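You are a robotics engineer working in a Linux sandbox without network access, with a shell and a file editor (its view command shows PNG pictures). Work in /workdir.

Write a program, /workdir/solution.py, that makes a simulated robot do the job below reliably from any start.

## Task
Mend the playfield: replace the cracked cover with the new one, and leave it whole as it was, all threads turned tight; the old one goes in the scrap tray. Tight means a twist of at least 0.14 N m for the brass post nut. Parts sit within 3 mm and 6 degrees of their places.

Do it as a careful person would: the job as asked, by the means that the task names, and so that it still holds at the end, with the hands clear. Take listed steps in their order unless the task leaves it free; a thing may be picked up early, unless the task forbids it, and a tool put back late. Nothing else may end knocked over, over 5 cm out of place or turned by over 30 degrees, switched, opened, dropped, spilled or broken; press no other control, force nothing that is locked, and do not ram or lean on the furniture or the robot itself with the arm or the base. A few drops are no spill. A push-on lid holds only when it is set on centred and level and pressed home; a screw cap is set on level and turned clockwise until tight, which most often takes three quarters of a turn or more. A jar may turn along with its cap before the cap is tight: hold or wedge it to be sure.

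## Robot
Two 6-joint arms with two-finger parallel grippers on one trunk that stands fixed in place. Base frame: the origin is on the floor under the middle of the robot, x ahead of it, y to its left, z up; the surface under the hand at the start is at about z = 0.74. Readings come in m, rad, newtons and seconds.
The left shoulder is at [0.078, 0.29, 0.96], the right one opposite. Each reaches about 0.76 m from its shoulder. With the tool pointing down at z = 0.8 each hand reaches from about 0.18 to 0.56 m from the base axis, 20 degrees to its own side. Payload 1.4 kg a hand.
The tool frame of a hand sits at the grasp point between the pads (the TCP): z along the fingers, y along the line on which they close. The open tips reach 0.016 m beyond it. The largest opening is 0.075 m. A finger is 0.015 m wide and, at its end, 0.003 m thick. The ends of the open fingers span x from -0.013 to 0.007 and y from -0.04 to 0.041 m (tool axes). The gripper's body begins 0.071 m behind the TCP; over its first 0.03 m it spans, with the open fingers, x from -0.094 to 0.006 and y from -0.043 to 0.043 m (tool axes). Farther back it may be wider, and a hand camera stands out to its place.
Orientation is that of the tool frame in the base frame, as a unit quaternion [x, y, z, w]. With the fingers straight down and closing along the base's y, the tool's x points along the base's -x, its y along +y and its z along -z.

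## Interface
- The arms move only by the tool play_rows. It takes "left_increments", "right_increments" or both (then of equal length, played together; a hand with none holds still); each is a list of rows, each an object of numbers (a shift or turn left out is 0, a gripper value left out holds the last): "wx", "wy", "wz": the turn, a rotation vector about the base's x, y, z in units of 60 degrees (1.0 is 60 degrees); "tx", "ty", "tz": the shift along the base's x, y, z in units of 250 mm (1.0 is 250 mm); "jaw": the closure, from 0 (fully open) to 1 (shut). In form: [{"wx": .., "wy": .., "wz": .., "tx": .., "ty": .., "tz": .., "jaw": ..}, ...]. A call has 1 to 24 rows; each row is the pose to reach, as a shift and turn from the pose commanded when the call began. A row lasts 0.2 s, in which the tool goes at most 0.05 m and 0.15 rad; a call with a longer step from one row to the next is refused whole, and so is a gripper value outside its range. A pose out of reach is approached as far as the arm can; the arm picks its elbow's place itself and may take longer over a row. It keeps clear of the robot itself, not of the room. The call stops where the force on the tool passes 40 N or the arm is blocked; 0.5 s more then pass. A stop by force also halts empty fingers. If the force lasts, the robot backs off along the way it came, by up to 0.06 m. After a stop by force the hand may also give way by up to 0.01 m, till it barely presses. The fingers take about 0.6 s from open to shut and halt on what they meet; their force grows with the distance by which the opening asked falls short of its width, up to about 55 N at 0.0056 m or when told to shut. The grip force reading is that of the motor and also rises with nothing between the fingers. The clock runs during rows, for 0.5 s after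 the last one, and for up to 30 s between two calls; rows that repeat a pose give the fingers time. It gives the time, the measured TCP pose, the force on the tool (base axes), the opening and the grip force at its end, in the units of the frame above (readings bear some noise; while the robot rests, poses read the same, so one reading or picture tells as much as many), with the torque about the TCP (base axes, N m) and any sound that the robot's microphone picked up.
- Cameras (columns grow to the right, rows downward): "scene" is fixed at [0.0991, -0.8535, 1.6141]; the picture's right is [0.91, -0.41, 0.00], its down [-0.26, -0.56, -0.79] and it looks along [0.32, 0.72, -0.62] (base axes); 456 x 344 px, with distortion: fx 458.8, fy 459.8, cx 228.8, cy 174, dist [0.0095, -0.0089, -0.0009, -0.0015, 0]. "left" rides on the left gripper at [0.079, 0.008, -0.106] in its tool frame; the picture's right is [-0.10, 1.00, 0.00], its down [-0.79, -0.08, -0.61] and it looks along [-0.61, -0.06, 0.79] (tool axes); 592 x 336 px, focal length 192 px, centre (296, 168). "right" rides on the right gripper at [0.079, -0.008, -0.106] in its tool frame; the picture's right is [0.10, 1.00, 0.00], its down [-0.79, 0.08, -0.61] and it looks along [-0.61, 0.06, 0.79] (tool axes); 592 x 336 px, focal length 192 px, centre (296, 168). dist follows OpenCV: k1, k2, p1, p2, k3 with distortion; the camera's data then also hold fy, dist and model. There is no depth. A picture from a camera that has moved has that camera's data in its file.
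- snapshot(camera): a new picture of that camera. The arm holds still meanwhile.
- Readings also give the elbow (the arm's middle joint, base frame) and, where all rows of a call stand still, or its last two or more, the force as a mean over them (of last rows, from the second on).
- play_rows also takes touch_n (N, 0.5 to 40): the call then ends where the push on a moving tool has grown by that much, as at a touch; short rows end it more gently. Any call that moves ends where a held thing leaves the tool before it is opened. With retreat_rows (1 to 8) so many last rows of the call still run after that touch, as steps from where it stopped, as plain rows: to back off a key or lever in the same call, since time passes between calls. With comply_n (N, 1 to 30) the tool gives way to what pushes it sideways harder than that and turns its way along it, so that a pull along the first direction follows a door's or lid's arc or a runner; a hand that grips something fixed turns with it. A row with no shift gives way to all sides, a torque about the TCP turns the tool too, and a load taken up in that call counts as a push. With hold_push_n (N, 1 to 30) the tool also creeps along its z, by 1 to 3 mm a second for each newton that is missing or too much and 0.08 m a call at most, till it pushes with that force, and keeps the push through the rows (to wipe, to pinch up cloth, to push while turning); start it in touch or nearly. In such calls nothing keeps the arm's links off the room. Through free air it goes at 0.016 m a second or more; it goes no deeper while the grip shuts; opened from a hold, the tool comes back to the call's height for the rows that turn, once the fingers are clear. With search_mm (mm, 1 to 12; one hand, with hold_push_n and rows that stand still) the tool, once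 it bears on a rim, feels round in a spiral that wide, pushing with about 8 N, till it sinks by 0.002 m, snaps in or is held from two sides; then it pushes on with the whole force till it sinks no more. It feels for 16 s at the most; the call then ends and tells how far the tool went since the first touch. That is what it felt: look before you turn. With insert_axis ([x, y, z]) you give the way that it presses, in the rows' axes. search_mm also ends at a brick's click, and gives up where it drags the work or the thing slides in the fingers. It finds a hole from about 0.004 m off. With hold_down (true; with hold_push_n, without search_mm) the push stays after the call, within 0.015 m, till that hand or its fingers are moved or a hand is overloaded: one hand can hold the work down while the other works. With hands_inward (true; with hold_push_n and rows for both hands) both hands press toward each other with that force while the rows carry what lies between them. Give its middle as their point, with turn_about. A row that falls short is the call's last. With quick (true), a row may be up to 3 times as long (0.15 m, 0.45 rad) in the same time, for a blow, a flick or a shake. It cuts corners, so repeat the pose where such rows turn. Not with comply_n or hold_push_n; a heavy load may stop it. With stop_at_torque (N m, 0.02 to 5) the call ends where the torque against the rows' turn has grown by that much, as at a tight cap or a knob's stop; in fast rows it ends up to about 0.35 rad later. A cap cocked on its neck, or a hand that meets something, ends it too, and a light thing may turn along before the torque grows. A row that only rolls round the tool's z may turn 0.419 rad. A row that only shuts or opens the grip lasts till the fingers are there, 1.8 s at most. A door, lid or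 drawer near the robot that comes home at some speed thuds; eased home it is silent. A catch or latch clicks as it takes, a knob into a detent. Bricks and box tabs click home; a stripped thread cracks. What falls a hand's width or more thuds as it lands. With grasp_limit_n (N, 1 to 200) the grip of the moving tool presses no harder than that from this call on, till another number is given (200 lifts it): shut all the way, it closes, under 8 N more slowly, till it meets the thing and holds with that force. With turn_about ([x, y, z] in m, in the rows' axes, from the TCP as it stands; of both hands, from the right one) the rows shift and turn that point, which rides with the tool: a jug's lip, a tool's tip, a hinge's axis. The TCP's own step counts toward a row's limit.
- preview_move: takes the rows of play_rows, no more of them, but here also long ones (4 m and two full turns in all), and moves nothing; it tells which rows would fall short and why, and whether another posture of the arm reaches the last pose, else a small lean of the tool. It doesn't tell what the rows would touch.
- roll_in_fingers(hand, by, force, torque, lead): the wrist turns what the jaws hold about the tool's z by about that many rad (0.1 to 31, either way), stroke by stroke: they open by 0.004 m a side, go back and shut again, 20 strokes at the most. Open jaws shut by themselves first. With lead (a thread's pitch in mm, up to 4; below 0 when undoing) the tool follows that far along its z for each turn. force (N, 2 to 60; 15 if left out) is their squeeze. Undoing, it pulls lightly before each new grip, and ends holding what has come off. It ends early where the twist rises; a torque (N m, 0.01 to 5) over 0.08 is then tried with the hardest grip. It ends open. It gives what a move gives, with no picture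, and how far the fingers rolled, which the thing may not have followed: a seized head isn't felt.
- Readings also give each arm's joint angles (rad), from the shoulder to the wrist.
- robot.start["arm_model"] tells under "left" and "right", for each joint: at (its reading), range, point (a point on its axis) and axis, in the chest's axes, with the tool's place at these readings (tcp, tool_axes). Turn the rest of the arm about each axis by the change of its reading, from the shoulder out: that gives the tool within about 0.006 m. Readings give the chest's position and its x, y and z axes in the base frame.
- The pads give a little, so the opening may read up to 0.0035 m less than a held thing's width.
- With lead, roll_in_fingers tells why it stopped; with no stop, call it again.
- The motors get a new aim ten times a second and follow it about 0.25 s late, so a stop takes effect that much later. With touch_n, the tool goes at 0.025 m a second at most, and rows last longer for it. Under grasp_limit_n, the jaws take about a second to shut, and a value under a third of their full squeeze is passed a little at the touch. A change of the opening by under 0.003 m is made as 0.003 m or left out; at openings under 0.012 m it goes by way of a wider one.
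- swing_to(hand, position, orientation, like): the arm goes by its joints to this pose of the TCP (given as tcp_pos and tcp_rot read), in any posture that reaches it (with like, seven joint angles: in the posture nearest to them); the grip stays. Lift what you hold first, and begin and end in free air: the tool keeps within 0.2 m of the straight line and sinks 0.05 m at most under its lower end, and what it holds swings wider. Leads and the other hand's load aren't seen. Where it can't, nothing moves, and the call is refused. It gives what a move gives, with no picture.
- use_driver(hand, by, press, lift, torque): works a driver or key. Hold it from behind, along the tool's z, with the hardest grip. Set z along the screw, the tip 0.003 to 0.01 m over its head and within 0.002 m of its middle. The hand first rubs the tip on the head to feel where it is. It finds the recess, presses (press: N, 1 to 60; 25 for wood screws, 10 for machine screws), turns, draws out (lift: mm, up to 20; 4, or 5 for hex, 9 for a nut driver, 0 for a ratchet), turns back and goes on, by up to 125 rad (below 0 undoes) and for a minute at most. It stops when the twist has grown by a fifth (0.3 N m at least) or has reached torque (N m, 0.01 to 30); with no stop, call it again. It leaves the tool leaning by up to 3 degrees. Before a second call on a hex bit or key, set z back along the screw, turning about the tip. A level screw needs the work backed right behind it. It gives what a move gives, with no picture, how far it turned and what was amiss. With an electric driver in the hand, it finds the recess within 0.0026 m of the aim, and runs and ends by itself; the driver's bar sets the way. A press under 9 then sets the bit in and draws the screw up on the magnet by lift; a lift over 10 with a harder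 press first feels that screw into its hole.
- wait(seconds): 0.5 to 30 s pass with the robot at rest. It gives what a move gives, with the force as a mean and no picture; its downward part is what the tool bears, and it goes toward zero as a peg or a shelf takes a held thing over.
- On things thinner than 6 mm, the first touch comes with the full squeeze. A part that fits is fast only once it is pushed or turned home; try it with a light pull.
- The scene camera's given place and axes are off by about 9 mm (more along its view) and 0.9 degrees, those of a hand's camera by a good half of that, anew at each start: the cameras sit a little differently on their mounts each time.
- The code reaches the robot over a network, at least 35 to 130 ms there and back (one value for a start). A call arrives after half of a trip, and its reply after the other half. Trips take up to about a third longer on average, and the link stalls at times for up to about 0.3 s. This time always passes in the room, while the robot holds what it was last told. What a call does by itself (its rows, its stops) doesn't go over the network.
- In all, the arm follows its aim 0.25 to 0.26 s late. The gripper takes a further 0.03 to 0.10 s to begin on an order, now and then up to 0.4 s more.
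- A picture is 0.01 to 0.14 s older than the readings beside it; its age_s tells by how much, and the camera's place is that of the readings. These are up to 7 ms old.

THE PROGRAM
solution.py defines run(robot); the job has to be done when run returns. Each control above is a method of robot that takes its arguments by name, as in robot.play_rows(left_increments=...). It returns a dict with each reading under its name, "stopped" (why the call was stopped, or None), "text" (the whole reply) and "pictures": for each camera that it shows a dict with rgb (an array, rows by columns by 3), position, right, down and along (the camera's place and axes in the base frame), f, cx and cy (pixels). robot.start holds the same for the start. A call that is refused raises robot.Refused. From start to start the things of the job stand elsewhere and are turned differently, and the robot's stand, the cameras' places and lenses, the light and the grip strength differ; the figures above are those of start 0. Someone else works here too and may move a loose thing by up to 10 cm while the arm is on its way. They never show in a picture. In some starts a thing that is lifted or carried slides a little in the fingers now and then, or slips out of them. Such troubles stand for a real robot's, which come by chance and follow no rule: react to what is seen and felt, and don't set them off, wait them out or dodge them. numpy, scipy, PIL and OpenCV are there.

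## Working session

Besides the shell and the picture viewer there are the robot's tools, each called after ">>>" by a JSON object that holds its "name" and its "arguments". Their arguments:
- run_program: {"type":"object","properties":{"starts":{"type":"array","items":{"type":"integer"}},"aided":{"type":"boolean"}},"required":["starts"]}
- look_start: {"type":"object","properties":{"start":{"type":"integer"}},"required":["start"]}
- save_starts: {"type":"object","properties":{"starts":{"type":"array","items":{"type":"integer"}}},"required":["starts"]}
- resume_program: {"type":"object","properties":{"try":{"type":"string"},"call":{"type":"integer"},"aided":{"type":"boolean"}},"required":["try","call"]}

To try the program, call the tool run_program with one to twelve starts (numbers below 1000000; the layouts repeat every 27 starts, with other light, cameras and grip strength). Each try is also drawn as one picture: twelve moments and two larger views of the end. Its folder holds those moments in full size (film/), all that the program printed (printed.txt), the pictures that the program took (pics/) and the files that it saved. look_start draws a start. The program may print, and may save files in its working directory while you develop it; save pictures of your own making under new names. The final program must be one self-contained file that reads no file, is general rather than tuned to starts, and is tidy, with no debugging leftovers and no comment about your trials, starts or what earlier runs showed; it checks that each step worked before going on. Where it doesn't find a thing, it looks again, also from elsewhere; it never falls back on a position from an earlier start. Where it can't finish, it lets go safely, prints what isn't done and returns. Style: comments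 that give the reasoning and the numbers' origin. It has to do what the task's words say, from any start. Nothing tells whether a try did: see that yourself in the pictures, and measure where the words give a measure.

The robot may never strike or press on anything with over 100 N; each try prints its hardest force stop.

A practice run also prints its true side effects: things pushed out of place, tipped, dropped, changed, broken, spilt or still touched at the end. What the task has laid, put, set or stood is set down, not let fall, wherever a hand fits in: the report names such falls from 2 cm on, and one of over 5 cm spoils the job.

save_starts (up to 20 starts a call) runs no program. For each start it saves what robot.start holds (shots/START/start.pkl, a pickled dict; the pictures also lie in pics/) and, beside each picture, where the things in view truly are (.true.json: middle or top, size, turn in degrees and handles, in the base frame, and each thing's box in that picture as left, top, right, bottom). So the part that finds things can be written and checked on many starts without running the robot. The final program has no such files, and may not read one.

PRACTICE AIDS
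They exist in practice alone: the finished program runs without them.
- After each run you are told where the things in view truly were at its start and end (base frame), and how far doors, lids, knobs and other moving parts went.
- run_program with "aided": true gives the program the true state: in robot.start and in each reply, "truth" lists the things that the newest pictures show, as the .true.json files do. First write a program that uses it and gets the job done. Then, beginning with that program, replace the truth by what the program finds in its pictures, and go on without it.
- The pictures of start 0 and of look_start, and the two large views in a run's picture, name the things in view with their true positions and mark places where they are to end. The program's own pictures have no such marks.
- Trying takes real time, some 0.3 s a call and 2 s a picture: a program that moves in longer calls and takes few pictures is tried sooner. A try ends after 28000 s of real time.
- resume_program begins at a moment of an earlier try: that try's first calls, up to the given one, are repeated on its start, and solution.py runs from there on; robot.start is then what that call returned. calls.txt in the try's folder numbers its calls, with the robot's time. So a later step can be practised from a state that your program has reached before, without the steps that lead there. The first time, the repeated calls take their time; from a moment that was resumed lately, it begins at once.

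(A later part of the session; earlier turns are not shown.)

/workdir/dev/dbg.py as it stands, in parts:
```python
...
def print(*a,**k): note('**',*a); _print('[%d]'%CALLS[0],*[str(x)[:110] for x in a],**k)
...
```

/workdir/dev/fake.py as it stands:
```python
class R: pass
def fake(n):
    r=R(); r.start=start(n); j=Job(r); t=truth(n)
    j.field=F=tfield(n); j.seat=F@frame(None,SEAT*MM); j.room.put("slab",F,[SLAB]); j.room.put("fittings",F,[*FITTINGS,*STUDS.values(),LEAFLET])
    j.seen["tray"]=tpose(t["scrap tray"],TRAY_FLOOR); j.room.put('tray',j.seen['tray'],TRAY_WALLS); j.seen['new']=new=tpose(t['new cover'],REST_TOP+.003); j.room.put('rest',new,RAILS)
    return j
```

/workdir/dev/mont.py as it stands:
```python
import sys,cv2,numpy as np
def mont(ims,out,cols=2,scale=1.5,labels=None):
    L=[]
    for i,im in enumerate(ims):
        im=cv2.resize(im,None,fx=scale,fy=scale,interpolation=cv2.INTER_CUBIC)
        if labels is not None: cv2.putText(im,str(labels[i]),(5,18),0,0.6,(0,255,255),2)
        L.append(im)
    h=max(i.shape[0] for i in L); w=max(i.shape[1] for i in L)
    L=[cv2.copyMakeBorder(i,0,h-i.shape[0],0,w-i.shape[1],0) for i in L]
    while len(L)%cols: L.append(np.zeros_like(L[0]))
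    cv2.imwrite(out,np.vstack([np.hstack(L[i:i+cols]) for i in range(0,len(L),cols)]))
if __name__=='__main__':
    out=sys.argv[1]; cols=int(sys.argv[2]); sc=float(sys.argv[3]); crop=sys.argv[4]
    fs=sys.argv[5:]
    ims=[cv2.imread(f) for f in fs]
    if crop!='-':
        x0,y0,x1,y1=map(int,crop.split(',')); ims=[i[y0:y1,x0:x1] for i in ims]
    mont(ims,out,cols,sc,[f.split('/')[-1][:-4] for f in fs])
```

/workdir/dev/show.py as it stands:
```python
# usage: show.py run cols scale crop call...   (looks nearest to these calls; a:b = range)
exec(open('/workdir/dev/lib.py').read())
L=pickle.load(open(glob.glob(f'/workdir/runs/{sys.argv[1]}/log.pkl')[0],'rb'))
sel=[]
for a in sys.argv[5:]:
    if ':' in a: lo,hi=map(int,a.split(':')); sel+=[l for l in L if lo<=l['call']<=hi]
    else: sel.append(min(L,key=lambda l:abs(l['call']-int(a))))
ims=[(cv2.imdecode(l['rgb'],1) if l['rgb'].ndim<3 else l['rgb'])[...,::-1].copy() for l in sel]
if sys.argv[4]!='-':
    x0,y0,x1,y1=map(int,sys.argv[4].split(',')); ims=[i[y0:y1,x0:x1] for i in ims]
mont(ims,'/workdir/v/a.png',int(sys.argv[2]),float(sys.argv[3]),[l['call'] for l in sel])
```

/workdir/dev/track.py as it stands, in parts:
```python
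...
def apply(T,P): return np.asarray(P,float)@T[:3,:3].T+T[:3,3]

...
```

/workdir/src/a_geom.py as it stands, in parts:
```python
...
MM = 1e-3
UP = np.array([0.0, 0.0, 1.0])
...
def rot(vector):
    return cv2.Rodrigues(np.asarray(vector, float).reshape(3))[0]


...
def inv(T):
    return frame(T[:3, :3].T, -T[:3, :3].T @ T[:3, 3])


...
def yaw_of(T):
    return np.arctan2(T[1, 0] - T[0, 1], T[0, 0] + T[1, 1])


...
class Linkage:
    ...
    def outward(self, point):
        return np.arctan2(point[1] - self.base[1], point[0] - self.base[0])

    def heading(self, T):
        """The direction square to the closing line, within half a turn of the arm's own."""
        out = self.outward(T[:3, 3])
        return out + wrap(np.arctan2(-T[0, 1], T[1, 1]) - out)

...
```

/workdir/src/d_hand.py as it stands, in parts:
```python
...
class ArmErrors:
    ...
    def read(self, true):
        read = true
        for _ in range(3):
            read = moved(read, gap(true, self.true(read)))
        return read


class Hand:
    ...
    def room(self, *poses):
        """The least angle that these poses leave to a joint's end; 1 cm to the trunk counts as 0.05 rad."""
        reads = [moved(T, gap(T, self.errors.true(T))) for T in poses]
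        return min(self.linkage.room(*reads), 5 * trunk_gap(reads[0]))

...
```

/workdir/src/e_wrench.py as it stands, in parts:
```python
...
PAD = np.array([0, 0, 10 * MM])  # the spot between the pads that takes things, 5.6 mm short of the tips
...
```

>>> {"name": "run_program", "arguments": {"starts": [200,202,205,219,226,230], "aided": true}}

```text
start 200: the program ran to its end; ended at 488 s after 293 calls; force stops 0; side effects: none; picture: runs/019_start200/film.png
truly, at the start (base frame, m): new cover middle [0.294, 0.141, 0.755], turned -39.0 degrees; brass post nut middle [0.508, 0.049, 0.803], turned -78.0 degrees; brass post nut middle [0.409, -0.008, 0.803], turned -78.0 degrees; cracked cover middle [0.459, 0.02, 0.794], turned -78.0 degrees; scrap top [0.5, -0.211, 0.744], turned -78.0 degrees; cover rest middle [0.285, 0.14, 0.747], turned -39.0 degrees; scrap tray middle [0.5, -0.211, 0.752], turned -78.0 degrees; playfield leaflet middle [0.698, 0.034, 0.873], turned -78.0 degrees
truly, at the end (base frame, m): brass post nut middle [0.508, 0.049, 0.803], turned -78.0 degrees; brass post nut middle [0.384, 0.041, 0.772], turned 18.0 degrees; cracked cover middle [0.459, 0.02, 0.794], turned -78.0 degrees; scrap top [0.5, -0.211, 0.744], turned -78.0 degrees; cover rest middle [0.285, 0.14, 0.747], turned -39.0 degrees; scrap tray middle [0.5, -0.211, 0.752], turned -78.0 degrees; playfield leaflet middle [0.698, 0.034, 0.873], turned -78.0 degrees; long shooter spring middle [0.538, -0.469, 0.784], turned -78.0 degrees; short barrel spring middle [0.548, -0.518, 0.759], turned -78.0 degrees; spring peg block middle [0.548, -0.518, 0.75], turned -78.0 degrees; brass shooter collar middle [0.558, -0.567, 0.755], turned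 -78.0 degrees; shooter rod middle [0.586, -0.704, 0.841], turned -78.0 degrees
[79] RESULT 0 True 18 [0, 0]
[131] RESULT 1 True 44 [0, 0]
[183] RESULT 2 True 44 [0, 0]
[241] RESULT 3 True 50 [0, 0]
[293] RESULT 4 True 44 [0, 0]

start 202: the program ran to its end; ended at 627 s after 397 calls; force stops 1, the hardest at 40 N; side effects: none; picture: runs/019_start202/film.png
truly, at the start (base frame, m): new cover middle [0.489, 0.161, 0.755], turned -62.0 degrees; brass post nut middle [0.543, 0.013, 0.803], turned -78.0 degrees; brass post nut middle [0.445, -0.044, 0.803], turned -78.0 degrees; cracked cover middle [0.494, -0.015, 0.794], turned -78.0 degrees; scrap top [0.535, -0.247, 0.744], turned -78.0 degrees; cover rest middle [0.48, 0.163, 0.747], turned -62.0 degrees; scrap tray middle [0.535, -0.247, 0.752], turned -78.0 degrees
truly, at the end (base frame, m): new cover middle [0.489, 0.161, 0.755], turned -62.0 degrees; brass post nut middle [0.543, 0.013, 0.803], turned -78.0 degrees; brass post nut middle [0.357, -0.016, 0.747], turned -105.0 degrees; cracked cover middle [0.494, -0.015, 0.794], turned -78.0 degrees; scrap top [0.535, -0.247, 0.744], turned -78.0 degrees; cover rest middle [0.48, 0.163, 0.747], turned -62.0 degrees; scrap tray middle [0.535, -0.247, 0.752], turned -78.0 degrees; long shooter spring middle [0.573, -0.504, 0.784], turned -78.0 degrees; playfield leaflet middle [0.734, -0.002, 0.873], turned -78.0 degrees; short barrel spring middle [0.583, -0.553, 0.759], turned -78.0 degrees; spring peg block middle [0.583, -0.553, 0.75], turned -78.0 degrees; brass shooter collar middle [0.593, -0.602, 0.755], turned -78.0 degrees
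[122] RESULT 0 True 45 [0, 0]
[174] RESULT 1 True 44 [0, 0]
[212] Trying again: the left arm stopped: stopped in row 2 (left hand): the force on the tool passed its limit at 40 N (the readin
[291] RESULT 2 True 109 [0, 0]
[343] RESULT 3 True 44 [0, 0]
[397] RESULT 4 True 44 [0, 0]

start 205: the program ran to its end; ended at 654 s after 432 calls; force stops 0; side effects: none; picture: runs/019_start205/film.png
truly, at the start (base frame, m): new cover middle [0.474, 0.173, 0.755], turned -115.0 degrees; brass post nut middle [0.543, 0.013, 0.803], turned -78.0 degrees; brass post nut middle [0.445, -0.044, 0.803], turned -78.0 degrees; cracked cover middle [0.494, -0.015, 0.794], turned -78.0 degrees; scrap top [0.535, -0.247, 0.744], turned -78.0 degrees; cover rest middle [0.47, 0.181, 0.747], turned -115.0 degrees; scrap tray middle [0.535, -0.247, 0.752], turned -78.0 degrees
truly, at the end (base frame, m): 
[130] RESULT 0 True 52 [0, 0]
[171] Trying again: the left hand does not get to its place
[176] Trying again: a place is out of the left arm's reach
[267] RESULT 1 True 129 [0, 0]
[294] Trying again: a place is out of the right arm's reach
[299] Trying again: a place is out of the right arm's reach
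[318] Trying again: a place is out of the right arm's reach
[323] Trying again: a place is out of the right arm's reach
[353] Trying again: a place is out of the right arm's reach
[372] Trying again: a place is out of the right arm's reach
[377] Trying again: a place is out of the right arm's reach
[406] Trying again: a place is out of the right arm's reach
[426] Trying again: a place is out of the right arm's reach
[431] Trying again: a place is out of the right arm's reach
Traceback (most recent call last):
  File "solution.py", line 1876, in run
    try: exp(Spy(robot))
         ~~~^^^^^^^^^^^^
  File "solution.py", line 1873, in exp
    hand.look(); print('RESULT',k,ok,CALLS[0]-t0[0],[t[1] for t in tnuts(job)])
                                                     ~^^^
IndexError: string index out of range

start 219: the program ran to its end; ended at 808 s after 470 calls; force stops 0; side effects: none; picture: runs/019_start219/film.png
truly, at the start (base frame, m): new cover middle [0.491, 0.381, 0.755], turned -66.0 degrees; brass post nut middle [0.543, 0.226, 0.803], turned -78.0 degrees; brass post nut middle [0.445, 0.169, 0.803], turned -78.0 degrees; cracked cover middle [0.494, 0.197, 0.794], turned -78.0 degrees; scrap top [0.535, -0.034, 0.744], turned -78.0 degrees; cover rest middle [0.482, 0.384, 0.747], turned -66.0 degrees; scrap tray middle [0.535, -0.034, 0.752], turned -78.0 degrees; playfield leaflet middle [0.734, 0.211, 0.873], turned -78.0 degrees
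truly, at the end (base frame, m): new cover middle [0.491, 0.381, 0.755], turned -66.0 degrees; brass post nut middle [0.543, 0.226, 0.803], turned -78.0 degrees; brass post nut middle [0.36, 0.194, 0.747], turned 50.0 degrees; cracked cover middle [0.494, 0.197, 0.794], turned -78.0 degrees; scrap top [0.535, -0.034, 0.744], turned -78.0 degrees; cover rest middle [0.482, 0.384, 0.747], turned -66.0 degrees; scrap tray middle [0.535, -0.034, 0.752], turned -78.0 degrees; playfield leaflet middle [0.734, 0.211, 0.873], turned -78.0 degrees; long shooter spring middle [0.573, -0.292, 0.784], turned -78.0 degrees; short barrel spring middle [0.583, -0.341, 0.759], turned -78.0 degrees; shooter rod middle [0.621, -0.527, 0.841], turned -78.0 degrees; spring peg block middle [0.583, -0.341, 0.75], turned -78.0 degrees
[169] RESULT 0 True 108 [0, 0]
[200] RESULT 1 True 23 [0, 0]
[343] RESULT 2 True 135 [0, 0]
[369] RESULT 3 True 18 [0, 0]
[470] RESULT 4 True 93 [0, 0]

start 226: the program ran to its end; ended at 661 s after 470 calls; force stops 7, the hardest at 46 N; side effects: none; picture: runs/019_start226/film.png
truly, at the start (base frame, m): new cover middle [0.518, 0.351, 0.755], turned -56.0 degrees; brass post nut middle [0.579, 0.19, 0.803], turned -78.0 degrees; brass post nut middle [0.48, 0.133, 0.803], turned -78.0 degrees; cracked cover middle [0.529, 0.162, 0.794], turned -78.0 degrees; scrap top [0.571, -0.07, 0.744], turned -78.0 degrees; cover rest middle [0.509, 0.353, 0.747], turned -56.0 degrees; scrap tray middle [0.571, -0.07, 0.752], turned -78.0 degrees
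truly, at the end (base frame, m): new cover middle [0.518, 0.351, 0.755], turned -56.0 degrees; brass post nut middle [0.422, 0.286, 0.75], turned -26.0 degrees; brass post nut middle [0.48, 0.133, 0.803], turned -78.0 degrees; cracked cover middle [0.529, 0.162, 0.795], turned -78.0 degrees; scrap top [0.571, -0.07, 0.744], turned -78.0 degrees; cover rest middle [0.509, 0.353, 0.747], turned -56.0 degrees; playfield leaflet middle [0.769, 0.175, 0.873], turned -78.0 degrees; scrap tray middle [0.571, -0.07, 0.752], turned -78.0 degrees; long shooter spring middle [0.608, -0.327, 0.784], turned -78.0 degrees; spring peg block middle [0.618, -0.376, 0.75], turned -78.0 degrees; shooter rod middle [0.656, -0.563, 0.841], turned -78.0 degrees
[94] RESULT 0 True 18 [0, 0]
[120] RESULT 1 True 18 [0, 0]
[194] Trying again: a place is out of the left arm's reach
[263] Trying again: the left arm stopped: stopped in row 1 (left hand): the force on the tool passed its limit at 40 N (the readin
[293] Trying again: the left hand does not get to its place
[294] Trying again: the left arm stopped: stopped in row 1 (left hand): the force on the tool passed its limit at 42 N (the readin
[325] Trying again: the left arm stopped: stopped in row 1 (left hand): the force on the tool passed its limit at 41 N (the readin
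[355] Trying again: the left hand does not get to its place
[384] Trying again: the left arm stopped: stopped in row 2 (left hand): the force on the tool passed its limit at 43 N (the readin
[413] Trying again: the left arm stopped: stopped in row 2 (left hand): the force on the tool passed its limit at 45 N (the readin
[442] Trying again: the left arm stopped: stopped in row 2 (left hand): the force on the tool passed its limit at 46 N (the readin
[469] Trying again: the left arm stopped: stopped in row 2 (left hand): the force on the tool passed its limit at 41 N (the readin
[470] RESULT 2 False 342 [90, 0]

start 230: the program ran to its end; ended at 599 s after 370 calls; force stops 3, the hardest at 58 N; side effects: none; picture: runs/019_start230/film.png
truly, at the start (base frame, m): new cover middle [0.427, 0.181, 0.755], turned -70.0 degrees; brass post nut middle [0.508, 0.049, 0.803], turned -78.0 degrees; brass post nut middle [0.409, -0.008, 0.803], turned -78.0 degrees; cracked cover middle [0.459, 0.02, 0.794], turned -78.0 degrees; scrap top [0.5, -0.211, 0.744], turned -78.0 degrees; cover rest middle [0.418, 0.184, 0.747], turned -70.0 degrees; scrap tray middle [0.5, -0.211, 0.752], turned -78.0 degrees; playfield leaflet middle [0.698, 0.034, 0.873], turned -78.0 degrees
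truly, at the end (base frame, m): new cover middle [0.427, 0.181, 0.755], turned -70.0 degrees; brass post nut middle [0.508, 0.049, 0.803], turned -78.0 degrees; brass post nut middle [0.38, 0.042, 0.772], turned -40.0 degrees; cracked cover middle [0.459, 0.02, 0.794], turned -78.0 degrees; scrap top [0.5, -0.211, 0.744], turned -78.0 degrees; cover rest middle [0.418, 0.184, 0.747], turned -70.0 degrees; scrap tray middle [0.5, -0.211, 0.752], turned -78.0 degrees; playfield leaflet middle [0.698, 0.034, 0.873], turned -78.0 degrees; long shooter spring middle [0.538, -0.469, 0.784], turned -78.0 degrees; short barrel spring middle [0.548, -0.518, 0.759], turned -78.0 degrees; spring peg block middle [0.548, -0.518, 0.75], turned -78.0 degrees; brass shooter collar middle [0.558, -0.567, 0.755], turned -78.0 degrees; shooter rod middle [0.586, -0.704, 0.841], turned -78.0 degrees
[109] RESULT 0 True 46 [0, 0]
[143] Trying again: the left arm stopped: stopped in row 3 (left hand): the force on the tool passed its limit at 54 N (the readin
[164] Trying again: the left arm stopped: stopped in row 3 (left hand): the force on the tool passed its limit at 58 N (the readin
[187] Trying again: the left arm stopped: stopped in row 3 (left hand): the force on the tool passed its limit at 45 N (the readin
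[236] RESULT 1 True 115 [0, 0]
[262] RESULT 2 True 18 [0, 0]
[316] RESULT 3 True 46 [0, 0]
[370] RESULT 4 True 46 [0, 0]
```

```bash
cd /workdir && g(){ grep -v "no anchor\|wrench\|lower\|>>\|ready_nut\|find_nut\|look_over None" runs/$1/trace.txt | awk -F'[][ ]' -v a=$2 -v b=$3 '$2>=a && $2<=b' | sed 's/, (\[-5[23].0, 60.0, 39.0\], 0)//; s/(\[-5[23].0, 60.0, 39.0\], 0), //; s/\.0\([],]\)/\1/g; s/ t[0-9]*\] */] /; s/Trying again: //' | cut -c1-190; }; g 019_start202 183 250; echo; g 019_start205 138 180;  g 019_start205 275 300; echo; g 019_start226 128 135; g 019_start226 180 296; echo; g 019_start230 117 210
```

```text
[193] signs [[-66, -166, -15], [-70, -14, 11], [-53, 0, 43]] true [([-66, -166, -17], 180)]
[199] inspect [ -66. -166.  -15.] -> ([-65, -166, -19], 180) score 483 true [([-66, -166, -17], 180)]
[212] !! play_rows ['stops so far: 1, the hardest at 40 N', 'stopped in row 2 (left hand): the force on the tool passed its limit at 40 N (the readings are from after the stop); the']
[212] approach [ -0.5  -4.1 -34.5] [ -1.8  -0.7 -17.5] [-0.6  0.2 -6.7] [-0.8  0.3 -7.1] [-2.1  0.6 -0.9] [-0.9  0.7 -5.6]
[212] ** the left arm stopped: stopped in row 2 (left hand): the force on the tool passed its limit at 40 N (the readings are from after the stop); the commanded pose is now the measured one
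[223] signs [[-35, -19, 41], [-34, -19, 41], [-61, -167, -13]] true [([-66, -166, -17], 180)]
[229] inspect [-35. -19.  41.] -> False score 156 true [([-66, -166, -17], 180)]
[235] inspect [ -61. -167.  -13.] -> ([-65, -166, -19], 180) score 410 true [([-66, -166, -17], 180)]
[241] approach [  0.2   0.4 -29.6] [  0.4   1.2 -15.4] [-0.7  1.7 -0.4]
[242] take_nut right lean 30 rights 150 held [0.5 0.  5.6] w 0.019
[247] park_nut [ -17. -191.  -11.] tilt 105 lean 46

[138] DROP at [-42. -47.  48.]
[149] signs [[-63, -75, 9], [-63, -75, 9]] true [([-65, -76, 8], 180)]
[155] inspect [-63. -75.   9.] -> ([-63, -75, 5], 180) score 419 true [([-65, -76, 8], 180)]
[156] !! play_rows ['left hand out of reach, approached as far as the arm can: row 10 (row 10: joint 4 at its end (1 is at the shoulder); sho']
[157] !! play_rows ['left hand out of reach, approached as far as the arm can: row 1 (row 1: joint 4 at its end (1 is at the shoulder); short']
[158] !! play_rows ['left hand out of reach, approached as far as the arm can: row 1 (row 1: joint 4 at its end (1 is at the shoulder); short']
[160] !! play_rows ['left hand out of reach, approached as far as the arm can: row 1 (row 1: joint 4 at its end (1 is at the shoulder); short']
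[162] !! play_rows ['left hand out of reach, approached as far as the arm can: row 1 (row 1: joint 4 at its end (1 is at the shoulder); short']
[164] !! play_rows ['left hand out of reach, approached as far as the arm can: row 1 (row 1: joint 4 at its end (1 is at the shoulder); short']
[166] !! play_rows ['left hand out of reach, approached as far as the arm can: row 1 (row 1: joint 4 at its end (1 is at the shoulder); short']
[168] !! play_rows ['left hand out of reach, approached as far as the arm can: row 1 (row 1: joint 4 at its end (1 is at the shoulder); short']
[170] !! play_rows ['left hand out of reach, approached as far as the arm can: row 2 (row 2: joint 4 at its end (1 is at the shoulder); short']
[171] approach [ -0.3  -4.3 -33.6] [  2.1  -7.  -28.8] [  3.9  -7.9 -28.2] [  4.9  -7.8 -25.9] [  6.6  -7.7 -24.9] [  5.   -6.7 -25.3] [  5.9  -7.6 -21.8]
[171] ** the left hand does not get to its place
[173] !! play_rows ['left hand out of reach, approached as far as the arm can: row 2 (row 2: joint 4 at its end (1 is at the shoulder); short']
[174] !! play_rows ['left hand out of reach, approached as far as the arm can: row 1 (row 1: joint 4 at its end (1 is at the shoulder); short']
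[175] !! play_rows ['left hand out of reach, approached as far as the arm can: row 1 (row 1: joint 4 at its end (1 is at the shoulder); short']
[176] !! play_rows ['left hand out of reach, approached as far as the arm can: row 1 (row 1: joint 4 at its end (1 is at the shoulder); short']
[176] ** a place is out of the left arm's reach
[178] !! play_rows ['left hand out of reach, approached as far as the arm can: row 1 (row 1: joint 4 at its end (1 is at the shoulder); short']
[275] DROP at [-40. -90.  48.]
[286] signs [[-46, -278, -15]] true stale
[292] !! play_rows ['right hand out of reach, approached as far as the arm can: row 3 (row 3: joint 4 at its end (1 is at the shoulder); shor']
[293] !! play_rows ['right hand out of reach, approached as far as the arm can: row 1 (row 1: joint 4 at its end (1 is at the shoulder); shor']
[294] !! play_rows ['right hand out of reach, approached as far as the arm can: row 1 (row 1: joint 4 at its end (1 is at the shoulder); shor']
[294] ** a place is out of the right arm's reach
[296] !! play_rows ['right hand out of reach, approached as far as the arm can: row 1 (row 1: joint 4 at its end (1 is at the shoulder); shor']
[297] !! play_rows ['right hand out of reach, approached as far as the arm can: row 1 (row 1: joint 4 at its end (1 is at the shoulder); shor']
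[298] !! play_rows ['right hand out of reach, approached as far as the arm can: row 1 (row 1: joint 4 at its end (1 is at the shoulder); shor']
[299] !! play_rows ['right hand out of reach, approached as far as the arm can: row 1 (row 1: joint 4 at its end (1 is at the shoulder); shor']
[299] ** a place is out of the right arm's reach

[128] DROP at [-68.  42.  48.]
[183] signs [[-88, 110, -15], [-88, 110, -15]] true [([-83, 42, 11], 90), ([-17, -48, 39], 0)]
[191] inspect [-88. 110. -15.] -> ([-85, 42, 10], 90) score 299 true [([-83, 42, 11], 90), ([-17, -48, 39], 0)]
[192] !! play_rows ["left hand out of reach, approached as far as the arm can: row 5 (row 5: the arm can't take that pose from this posture; "]
[193] !! play_rows ["left hand out of reach, approached as far as the arm can: row 2 (row 2: the arm can't take that pose from this posture; "]
[194] !! play_rows ["left hand out of reach, approached as far as the arm can: row 2 (row 2: the arm can't take that pose from this posture; "]
[194] ** a place is out of the left arm's reach
[196] !! play_rows ["left hand out of reach, approached as far as the arm can: row 1 (row 1: the arm can't take that pose from this posture; "]
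[204] signs [[-82, 40, 9], [-38, -18, 43]] true [([-83, 42, 11], 90), ([-17, -48, 39], 0)]
[210] inspect [-82.  40.   9.] -> ([-81, 42, 11], 45) score 235 true [([-83, 42, 11], 90), ([-17, -48, 39], 0)]
[216] approach [  2.2   2.2 -32.3] [ -0.8  -0.3 -19.4] [-0.1  0.7  0.6]
[217] take_nut left lean 1 rights 6 held [-0.2 -6.3 12.3] w 0.019
[222] park_nut [ -96. -135.  -19.] tilt 46 lean 15
[230] signs [[-108, -139, -13]] true [([-107, -141, -14], 90), ([-17, -48, 39], 0)]
[236] inspect [-108. -139.  -13.] -> False score -350 true [([-179, -73, -14], 90), ([-17, -48, 39], 0)]
[238] signs [] true [([-179, -73, -14], 90), ([-17, -48, 39], 0)]
[240] signs [] true [([-179, -73, -14], 90), ([-17, -48, 39], 0)]
[242] signs [[-180, -72, -13]] true [([-179, -73, -14], 90), ([-17, -48, 39], 0)]
[248] inspect [-180.  -72.  -13.] -> ([-180, -72, -13], 45) score 352 true [([-179, -73, -14], 90), ([-17, -48, 39], 0)]
[262] approach [  1.9   3.  -37.9] [  3.5   4.6 -16.7] [-0.1 -1.1 -4.2] [-0.4 -0.8 -3.9] [-0.1 -1.2 -3.7] [-2.  -2.4 -3. ] [-1.7 -2.4 -2.8]
[263] !! play_rows ['stops so far: 1, the hardest at 40 N', 'stopped in row 1 (left hand): the force on the tool passed its limit at 40 N (the readings are from after the stop); the']
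[263] ** the left arm stopped: stopped in row 1 (left hand): the force on the tool passed its limit at 40 N (the readings are from after the stop); the commanded pose is now the measured one
[273] signs [[-178, -72, -14]] true [([-179, -73, -14], 90), ([-17, -48, 39], 0)]
[279] inspect [-178.  -72.  -14.] -> ([-180, -73, -13], 45) score 367 true [([-179, -73, -14], 90), ([-17, -48, 39], 0)]
[293] approach [  1.4  -1.3 -29.7] [  3.1   4.3 -17.1] [ 0.8  2.3 -4.1] [ 0.5  1.8 -3.5] [ 0.9  1.7 -4.1] [-1.8 -0.9 -2.4] [ 2.8  3.  -5.7]
[293] ** the left hand does not get to its place
[294] !! play_rows ['stops so far: 2, the hardest at 42 N', 'stopped in row 1 (left hand): the force on the tool passed its limit at 42 N (the readings are from after the stop); the']
[294] ** the left arm stopped: stopped in row 1 (left hand): the force on the tool passed its limit at 42 N (the readings are from after the stop); the commanded pose is now the measured one

[119] approach [ -1.5   0.5 -34.6] [  3.   -1.7 -17.2] [ 0.3 -0.3  2.3] [ 0.3 -0.3  2.3] [-1.2  1.   1.3]
[120] take_nut left lean 10 rights 10 held [ 3.1 -0.  18.9] w 0.018
[121] DROP at [-41. -58.  48.]
[132] signs [[-42, -59, 9], [-43, -60, 9], [-42, -58, 11]] true [([-44, -61, 8], 0)]
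[138] inspect [-42. -59.   9.] -> ([-44, -60, 9], 0) score 364 true [([-44, -61, 8], 0)]
[143] !! play_rows ['stops so far: 1, the hardest at 54 N', 'stopped in row 3 (left hand): the force on the tool passed its limit at 54 N (the readings are from after the stop); the']
[143] approach [ -0.7  -2.4 -31.4] [ -0.9  -0.  -19.3]
[143] ** the left arm stopped: stopped in row 3 (left hand): the force on the tool passed its limit at 54 N (the readings are from after the stop); the commanded pose is now the measured one
[153] signs [[-43, -59, 9]] true [([-44, -61, 8], 0)]
[159] inspect [-43. -59.   9.] -> ([-43, -60, 9], 0) score 353 true [([-44, -61, 8], 0)]
[164] !! play_rows ['stops so far: 2, the hardest at 58 N', 'stopped in row 3 (left hand): the force on the tool passed its limit at 58 N (the readings are from after the stop); the']
[164] approach [ -0.7  -2.7 -29. ] [ -0.9   0.6 -21.3]
[164] ** the left arm stopped: stopped in row 3 (left hand): the force on the tool passed its limit at 58 N (the readings are from after the stop); the commanded pose is now the measured one
[174] signs [] true [([-44, -61, 8], 0)]
[176] signs [[-43, -60, 9]] true [([-44, -61, 8], 0)]
[182] inspect [-43. -60.   9.] -> ([-44, -60, 9], 0) score 370 true [([-44, -61, 8], 0)]
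[187] !! play_rows ['stops so far: 3, the hardest at 58 N', 'stopped in row 3 (left hand): the force on the tool passed its limit at 45 N (the readings are from after the stop); the']
[187] approach [ -0.1  -2.  -29.6] [ -0.3  -1.  -19.1]
[187] ** the left arm stopped: stopped in row 3 (left hand): the force on the tool passed its limit at 45 N (the readings are from after the stop); the commanded pose is now the measured one
[197] signs [[-44, -57, 11], [-43, -59, 9], [-43, -59, 9]] true [([-44, -61, 8], 0)]
[203] inspect [-44. -57.  11.] -> ([-44, -60, 9], 0) score 372 true [([-44, -61, 8], 0)]
```

```bash
cd /workdir && cat > /tmp/x.py <<'EOF'
exec(open('/workdir/dev/lib.py').read()); exec(open('/workdir/dev/fake.py').read())
j=fake(0); print(np.degrees(j.left.linkage.limits))
for run,calls in (('019_start230',(140,142,163,186,207,209)),('019_start205',(155,159,161,171,180,291)),('019_start226',(191,198,262))):
    L=pickle.load(open(f'/workdir/runs/{run}/log.pkl','rb'))
    for c in calls:
        l=min(L,key=lambda l:abs(l['call']-c)); T=l['tool']; h=j.left if l['side']=='left' else j.right; Tf=inv(l['field'])@T
        hd=h.linkage.heading(T); lean=np.arctan2(T[:3,2]@rot(hd*UP)[:,0],-T[2,2])
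        print(run,l['call'],l['side'],'PAD',apply(Tf,PAD)/MM,'base',T[:3,3]/MM,'turn %.0f lean %.0f fieldhead %.0f room %.2f'%(np.degrees(hd-h.linkage.outward(T[:3,3])),np.degrees(lean),np.degrees(hd-yaw_of(l['field'])),h.linkage.room(l['read'])),l['n'])
EOF
python3 /tmp/x.py; grep -n "^ *15[5-9]\b" runs/019_start205/calls.txt | cut -c1-400; python3 dev/show.py 019_start230 2 1 - 140 142 163 209
```

```text
[[-148.  173.]
 [ -88.  118.]
 [   2.  175.]
 [ -88.   88.]
 [   2.  178.]
 [-118.  118.]]
019_start230 140 left PAD [-44.2 -59.8  44.4] base [380.5   7.4 815.5] turn 16 lean 45 fieldhead 51 room 0.86 174
019_start230 142 left PAD [-41.8 -60.   32.4] base [380.6   5.  803.4] turn 16 lean 45 fieldhead 51 room 0.84 158
019_start230 163 left PAD [-40.4 -60.6  34.5] base [380.4   3.7 805.4] turn 15 lean 46 fieldhead 51 room 0.84 133
019_start230 186 left PAD [-42.2 -61.3  32.8] base [379.4   5.3 803.8] turn 15 lean 45 fieldhead 50 room 0.84 139
019_start230 207 left PAD [-42.6 -61.5  28.8] base [379.1   5.7 799.8] turn 15 lean 45 fieldhead 51 room 0.82 162
019_start230 209 left PAD [-41.  -60.   12.6] base [380.9   4.4 783.6] turn 15 lean 45 fieldhead 51 room 0.83 157
019_start205 155 left PAD [-62.2 -74.   49.9] base [433.6   6.3 823.5] turn 52 lean 15 fieldhead 92 room 0.60 310
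019_start205 159 left PAD [-65.4 -77.4  41.6] base [432.5   8.7 815.6] turn -16 lean -4 fieldhead 25 room -0.13 157
019_start205 161 left PAD [-68.6 -79.9  36.8] base [429.5  11.1 810.7] turn -19 lean -6 fieldhead 22 room -0.08 144
019_start205 171 left PAD [-71.7 -83.3  29.7] base [425.2  12.3 803.5] turn -39 lean -11 fieldhead 1 room -0.06 242
019_start205 180 left PAD [-16.6 -47.7  74.5] base [467.5 -34.  847.9] turn 60 lean 20 fieldhead 99 room 0.22 409
019_start205 291 right PAD [ -46.5 -278.7   24.4] base [241.2 -44.1 797.1] turn -0 lean -30 fieldhead 133 room 0.20 0
019_start226 191 left PAD [-87.2 111.2  26.5] base [611.5 239.7 799.1] turn 34 lean 30 fieldhead 106 room 0.45 79
019_start226 198 left PAD [-50.8  57.   68.7] base [568.  191.9 841.8] turn 60 lean 24 fieldhead 126 room 0.26 172
019_start226 262 left PAD [-183.1  -72.3  -13.8] base [412.7 293.3 758.7] turn 47 lean 31 fieldhead 123 room 0.86 92
155:155 266.9 s snapshot
156:156 271.2 s play_rows
157:157 272.1 s play_rows
158:158 272.8 s play_rows
159:159 272.9 s snapshot
```

View /workdir/v/a.png

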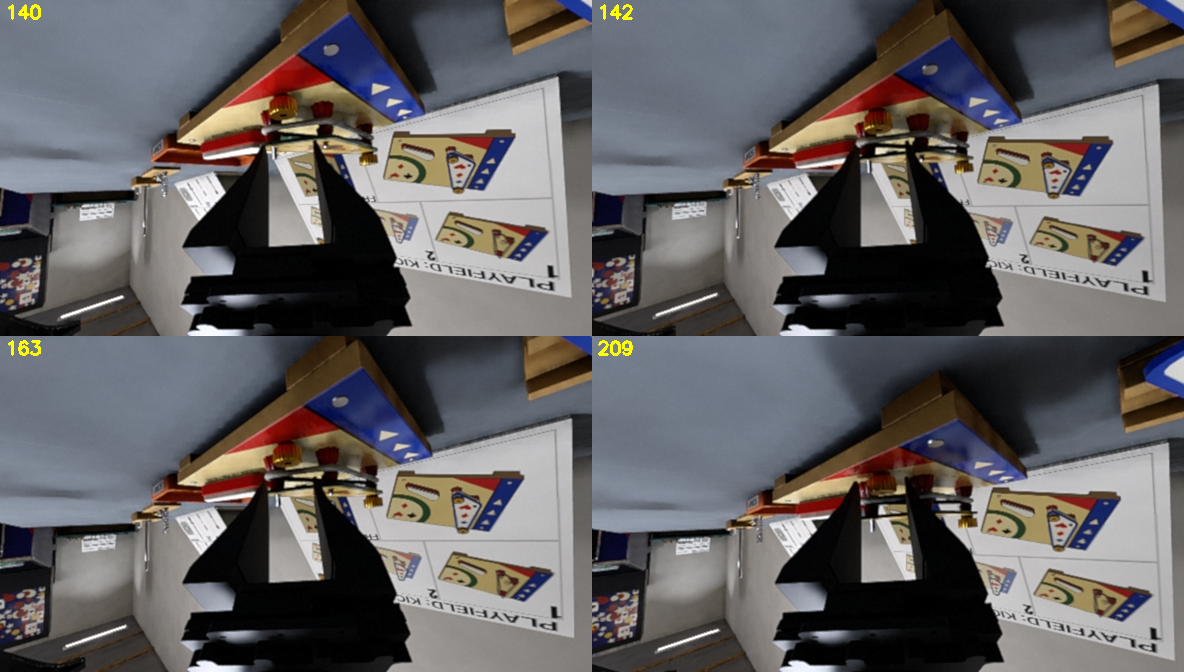

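```bash
cd /workdir && ls && wc -l src/*.py
```

```text
__pycache__
dev
mk.sh
old
pics
runs
shots
solution.py
src
start0
v
  152 src/a_geom.py
  202 src/b_models.py
  371 src/c_vision.py
  263 src/d_hand.py
  195 src/e_wrench.py
  558 src/f_job.py
 1741 total
```

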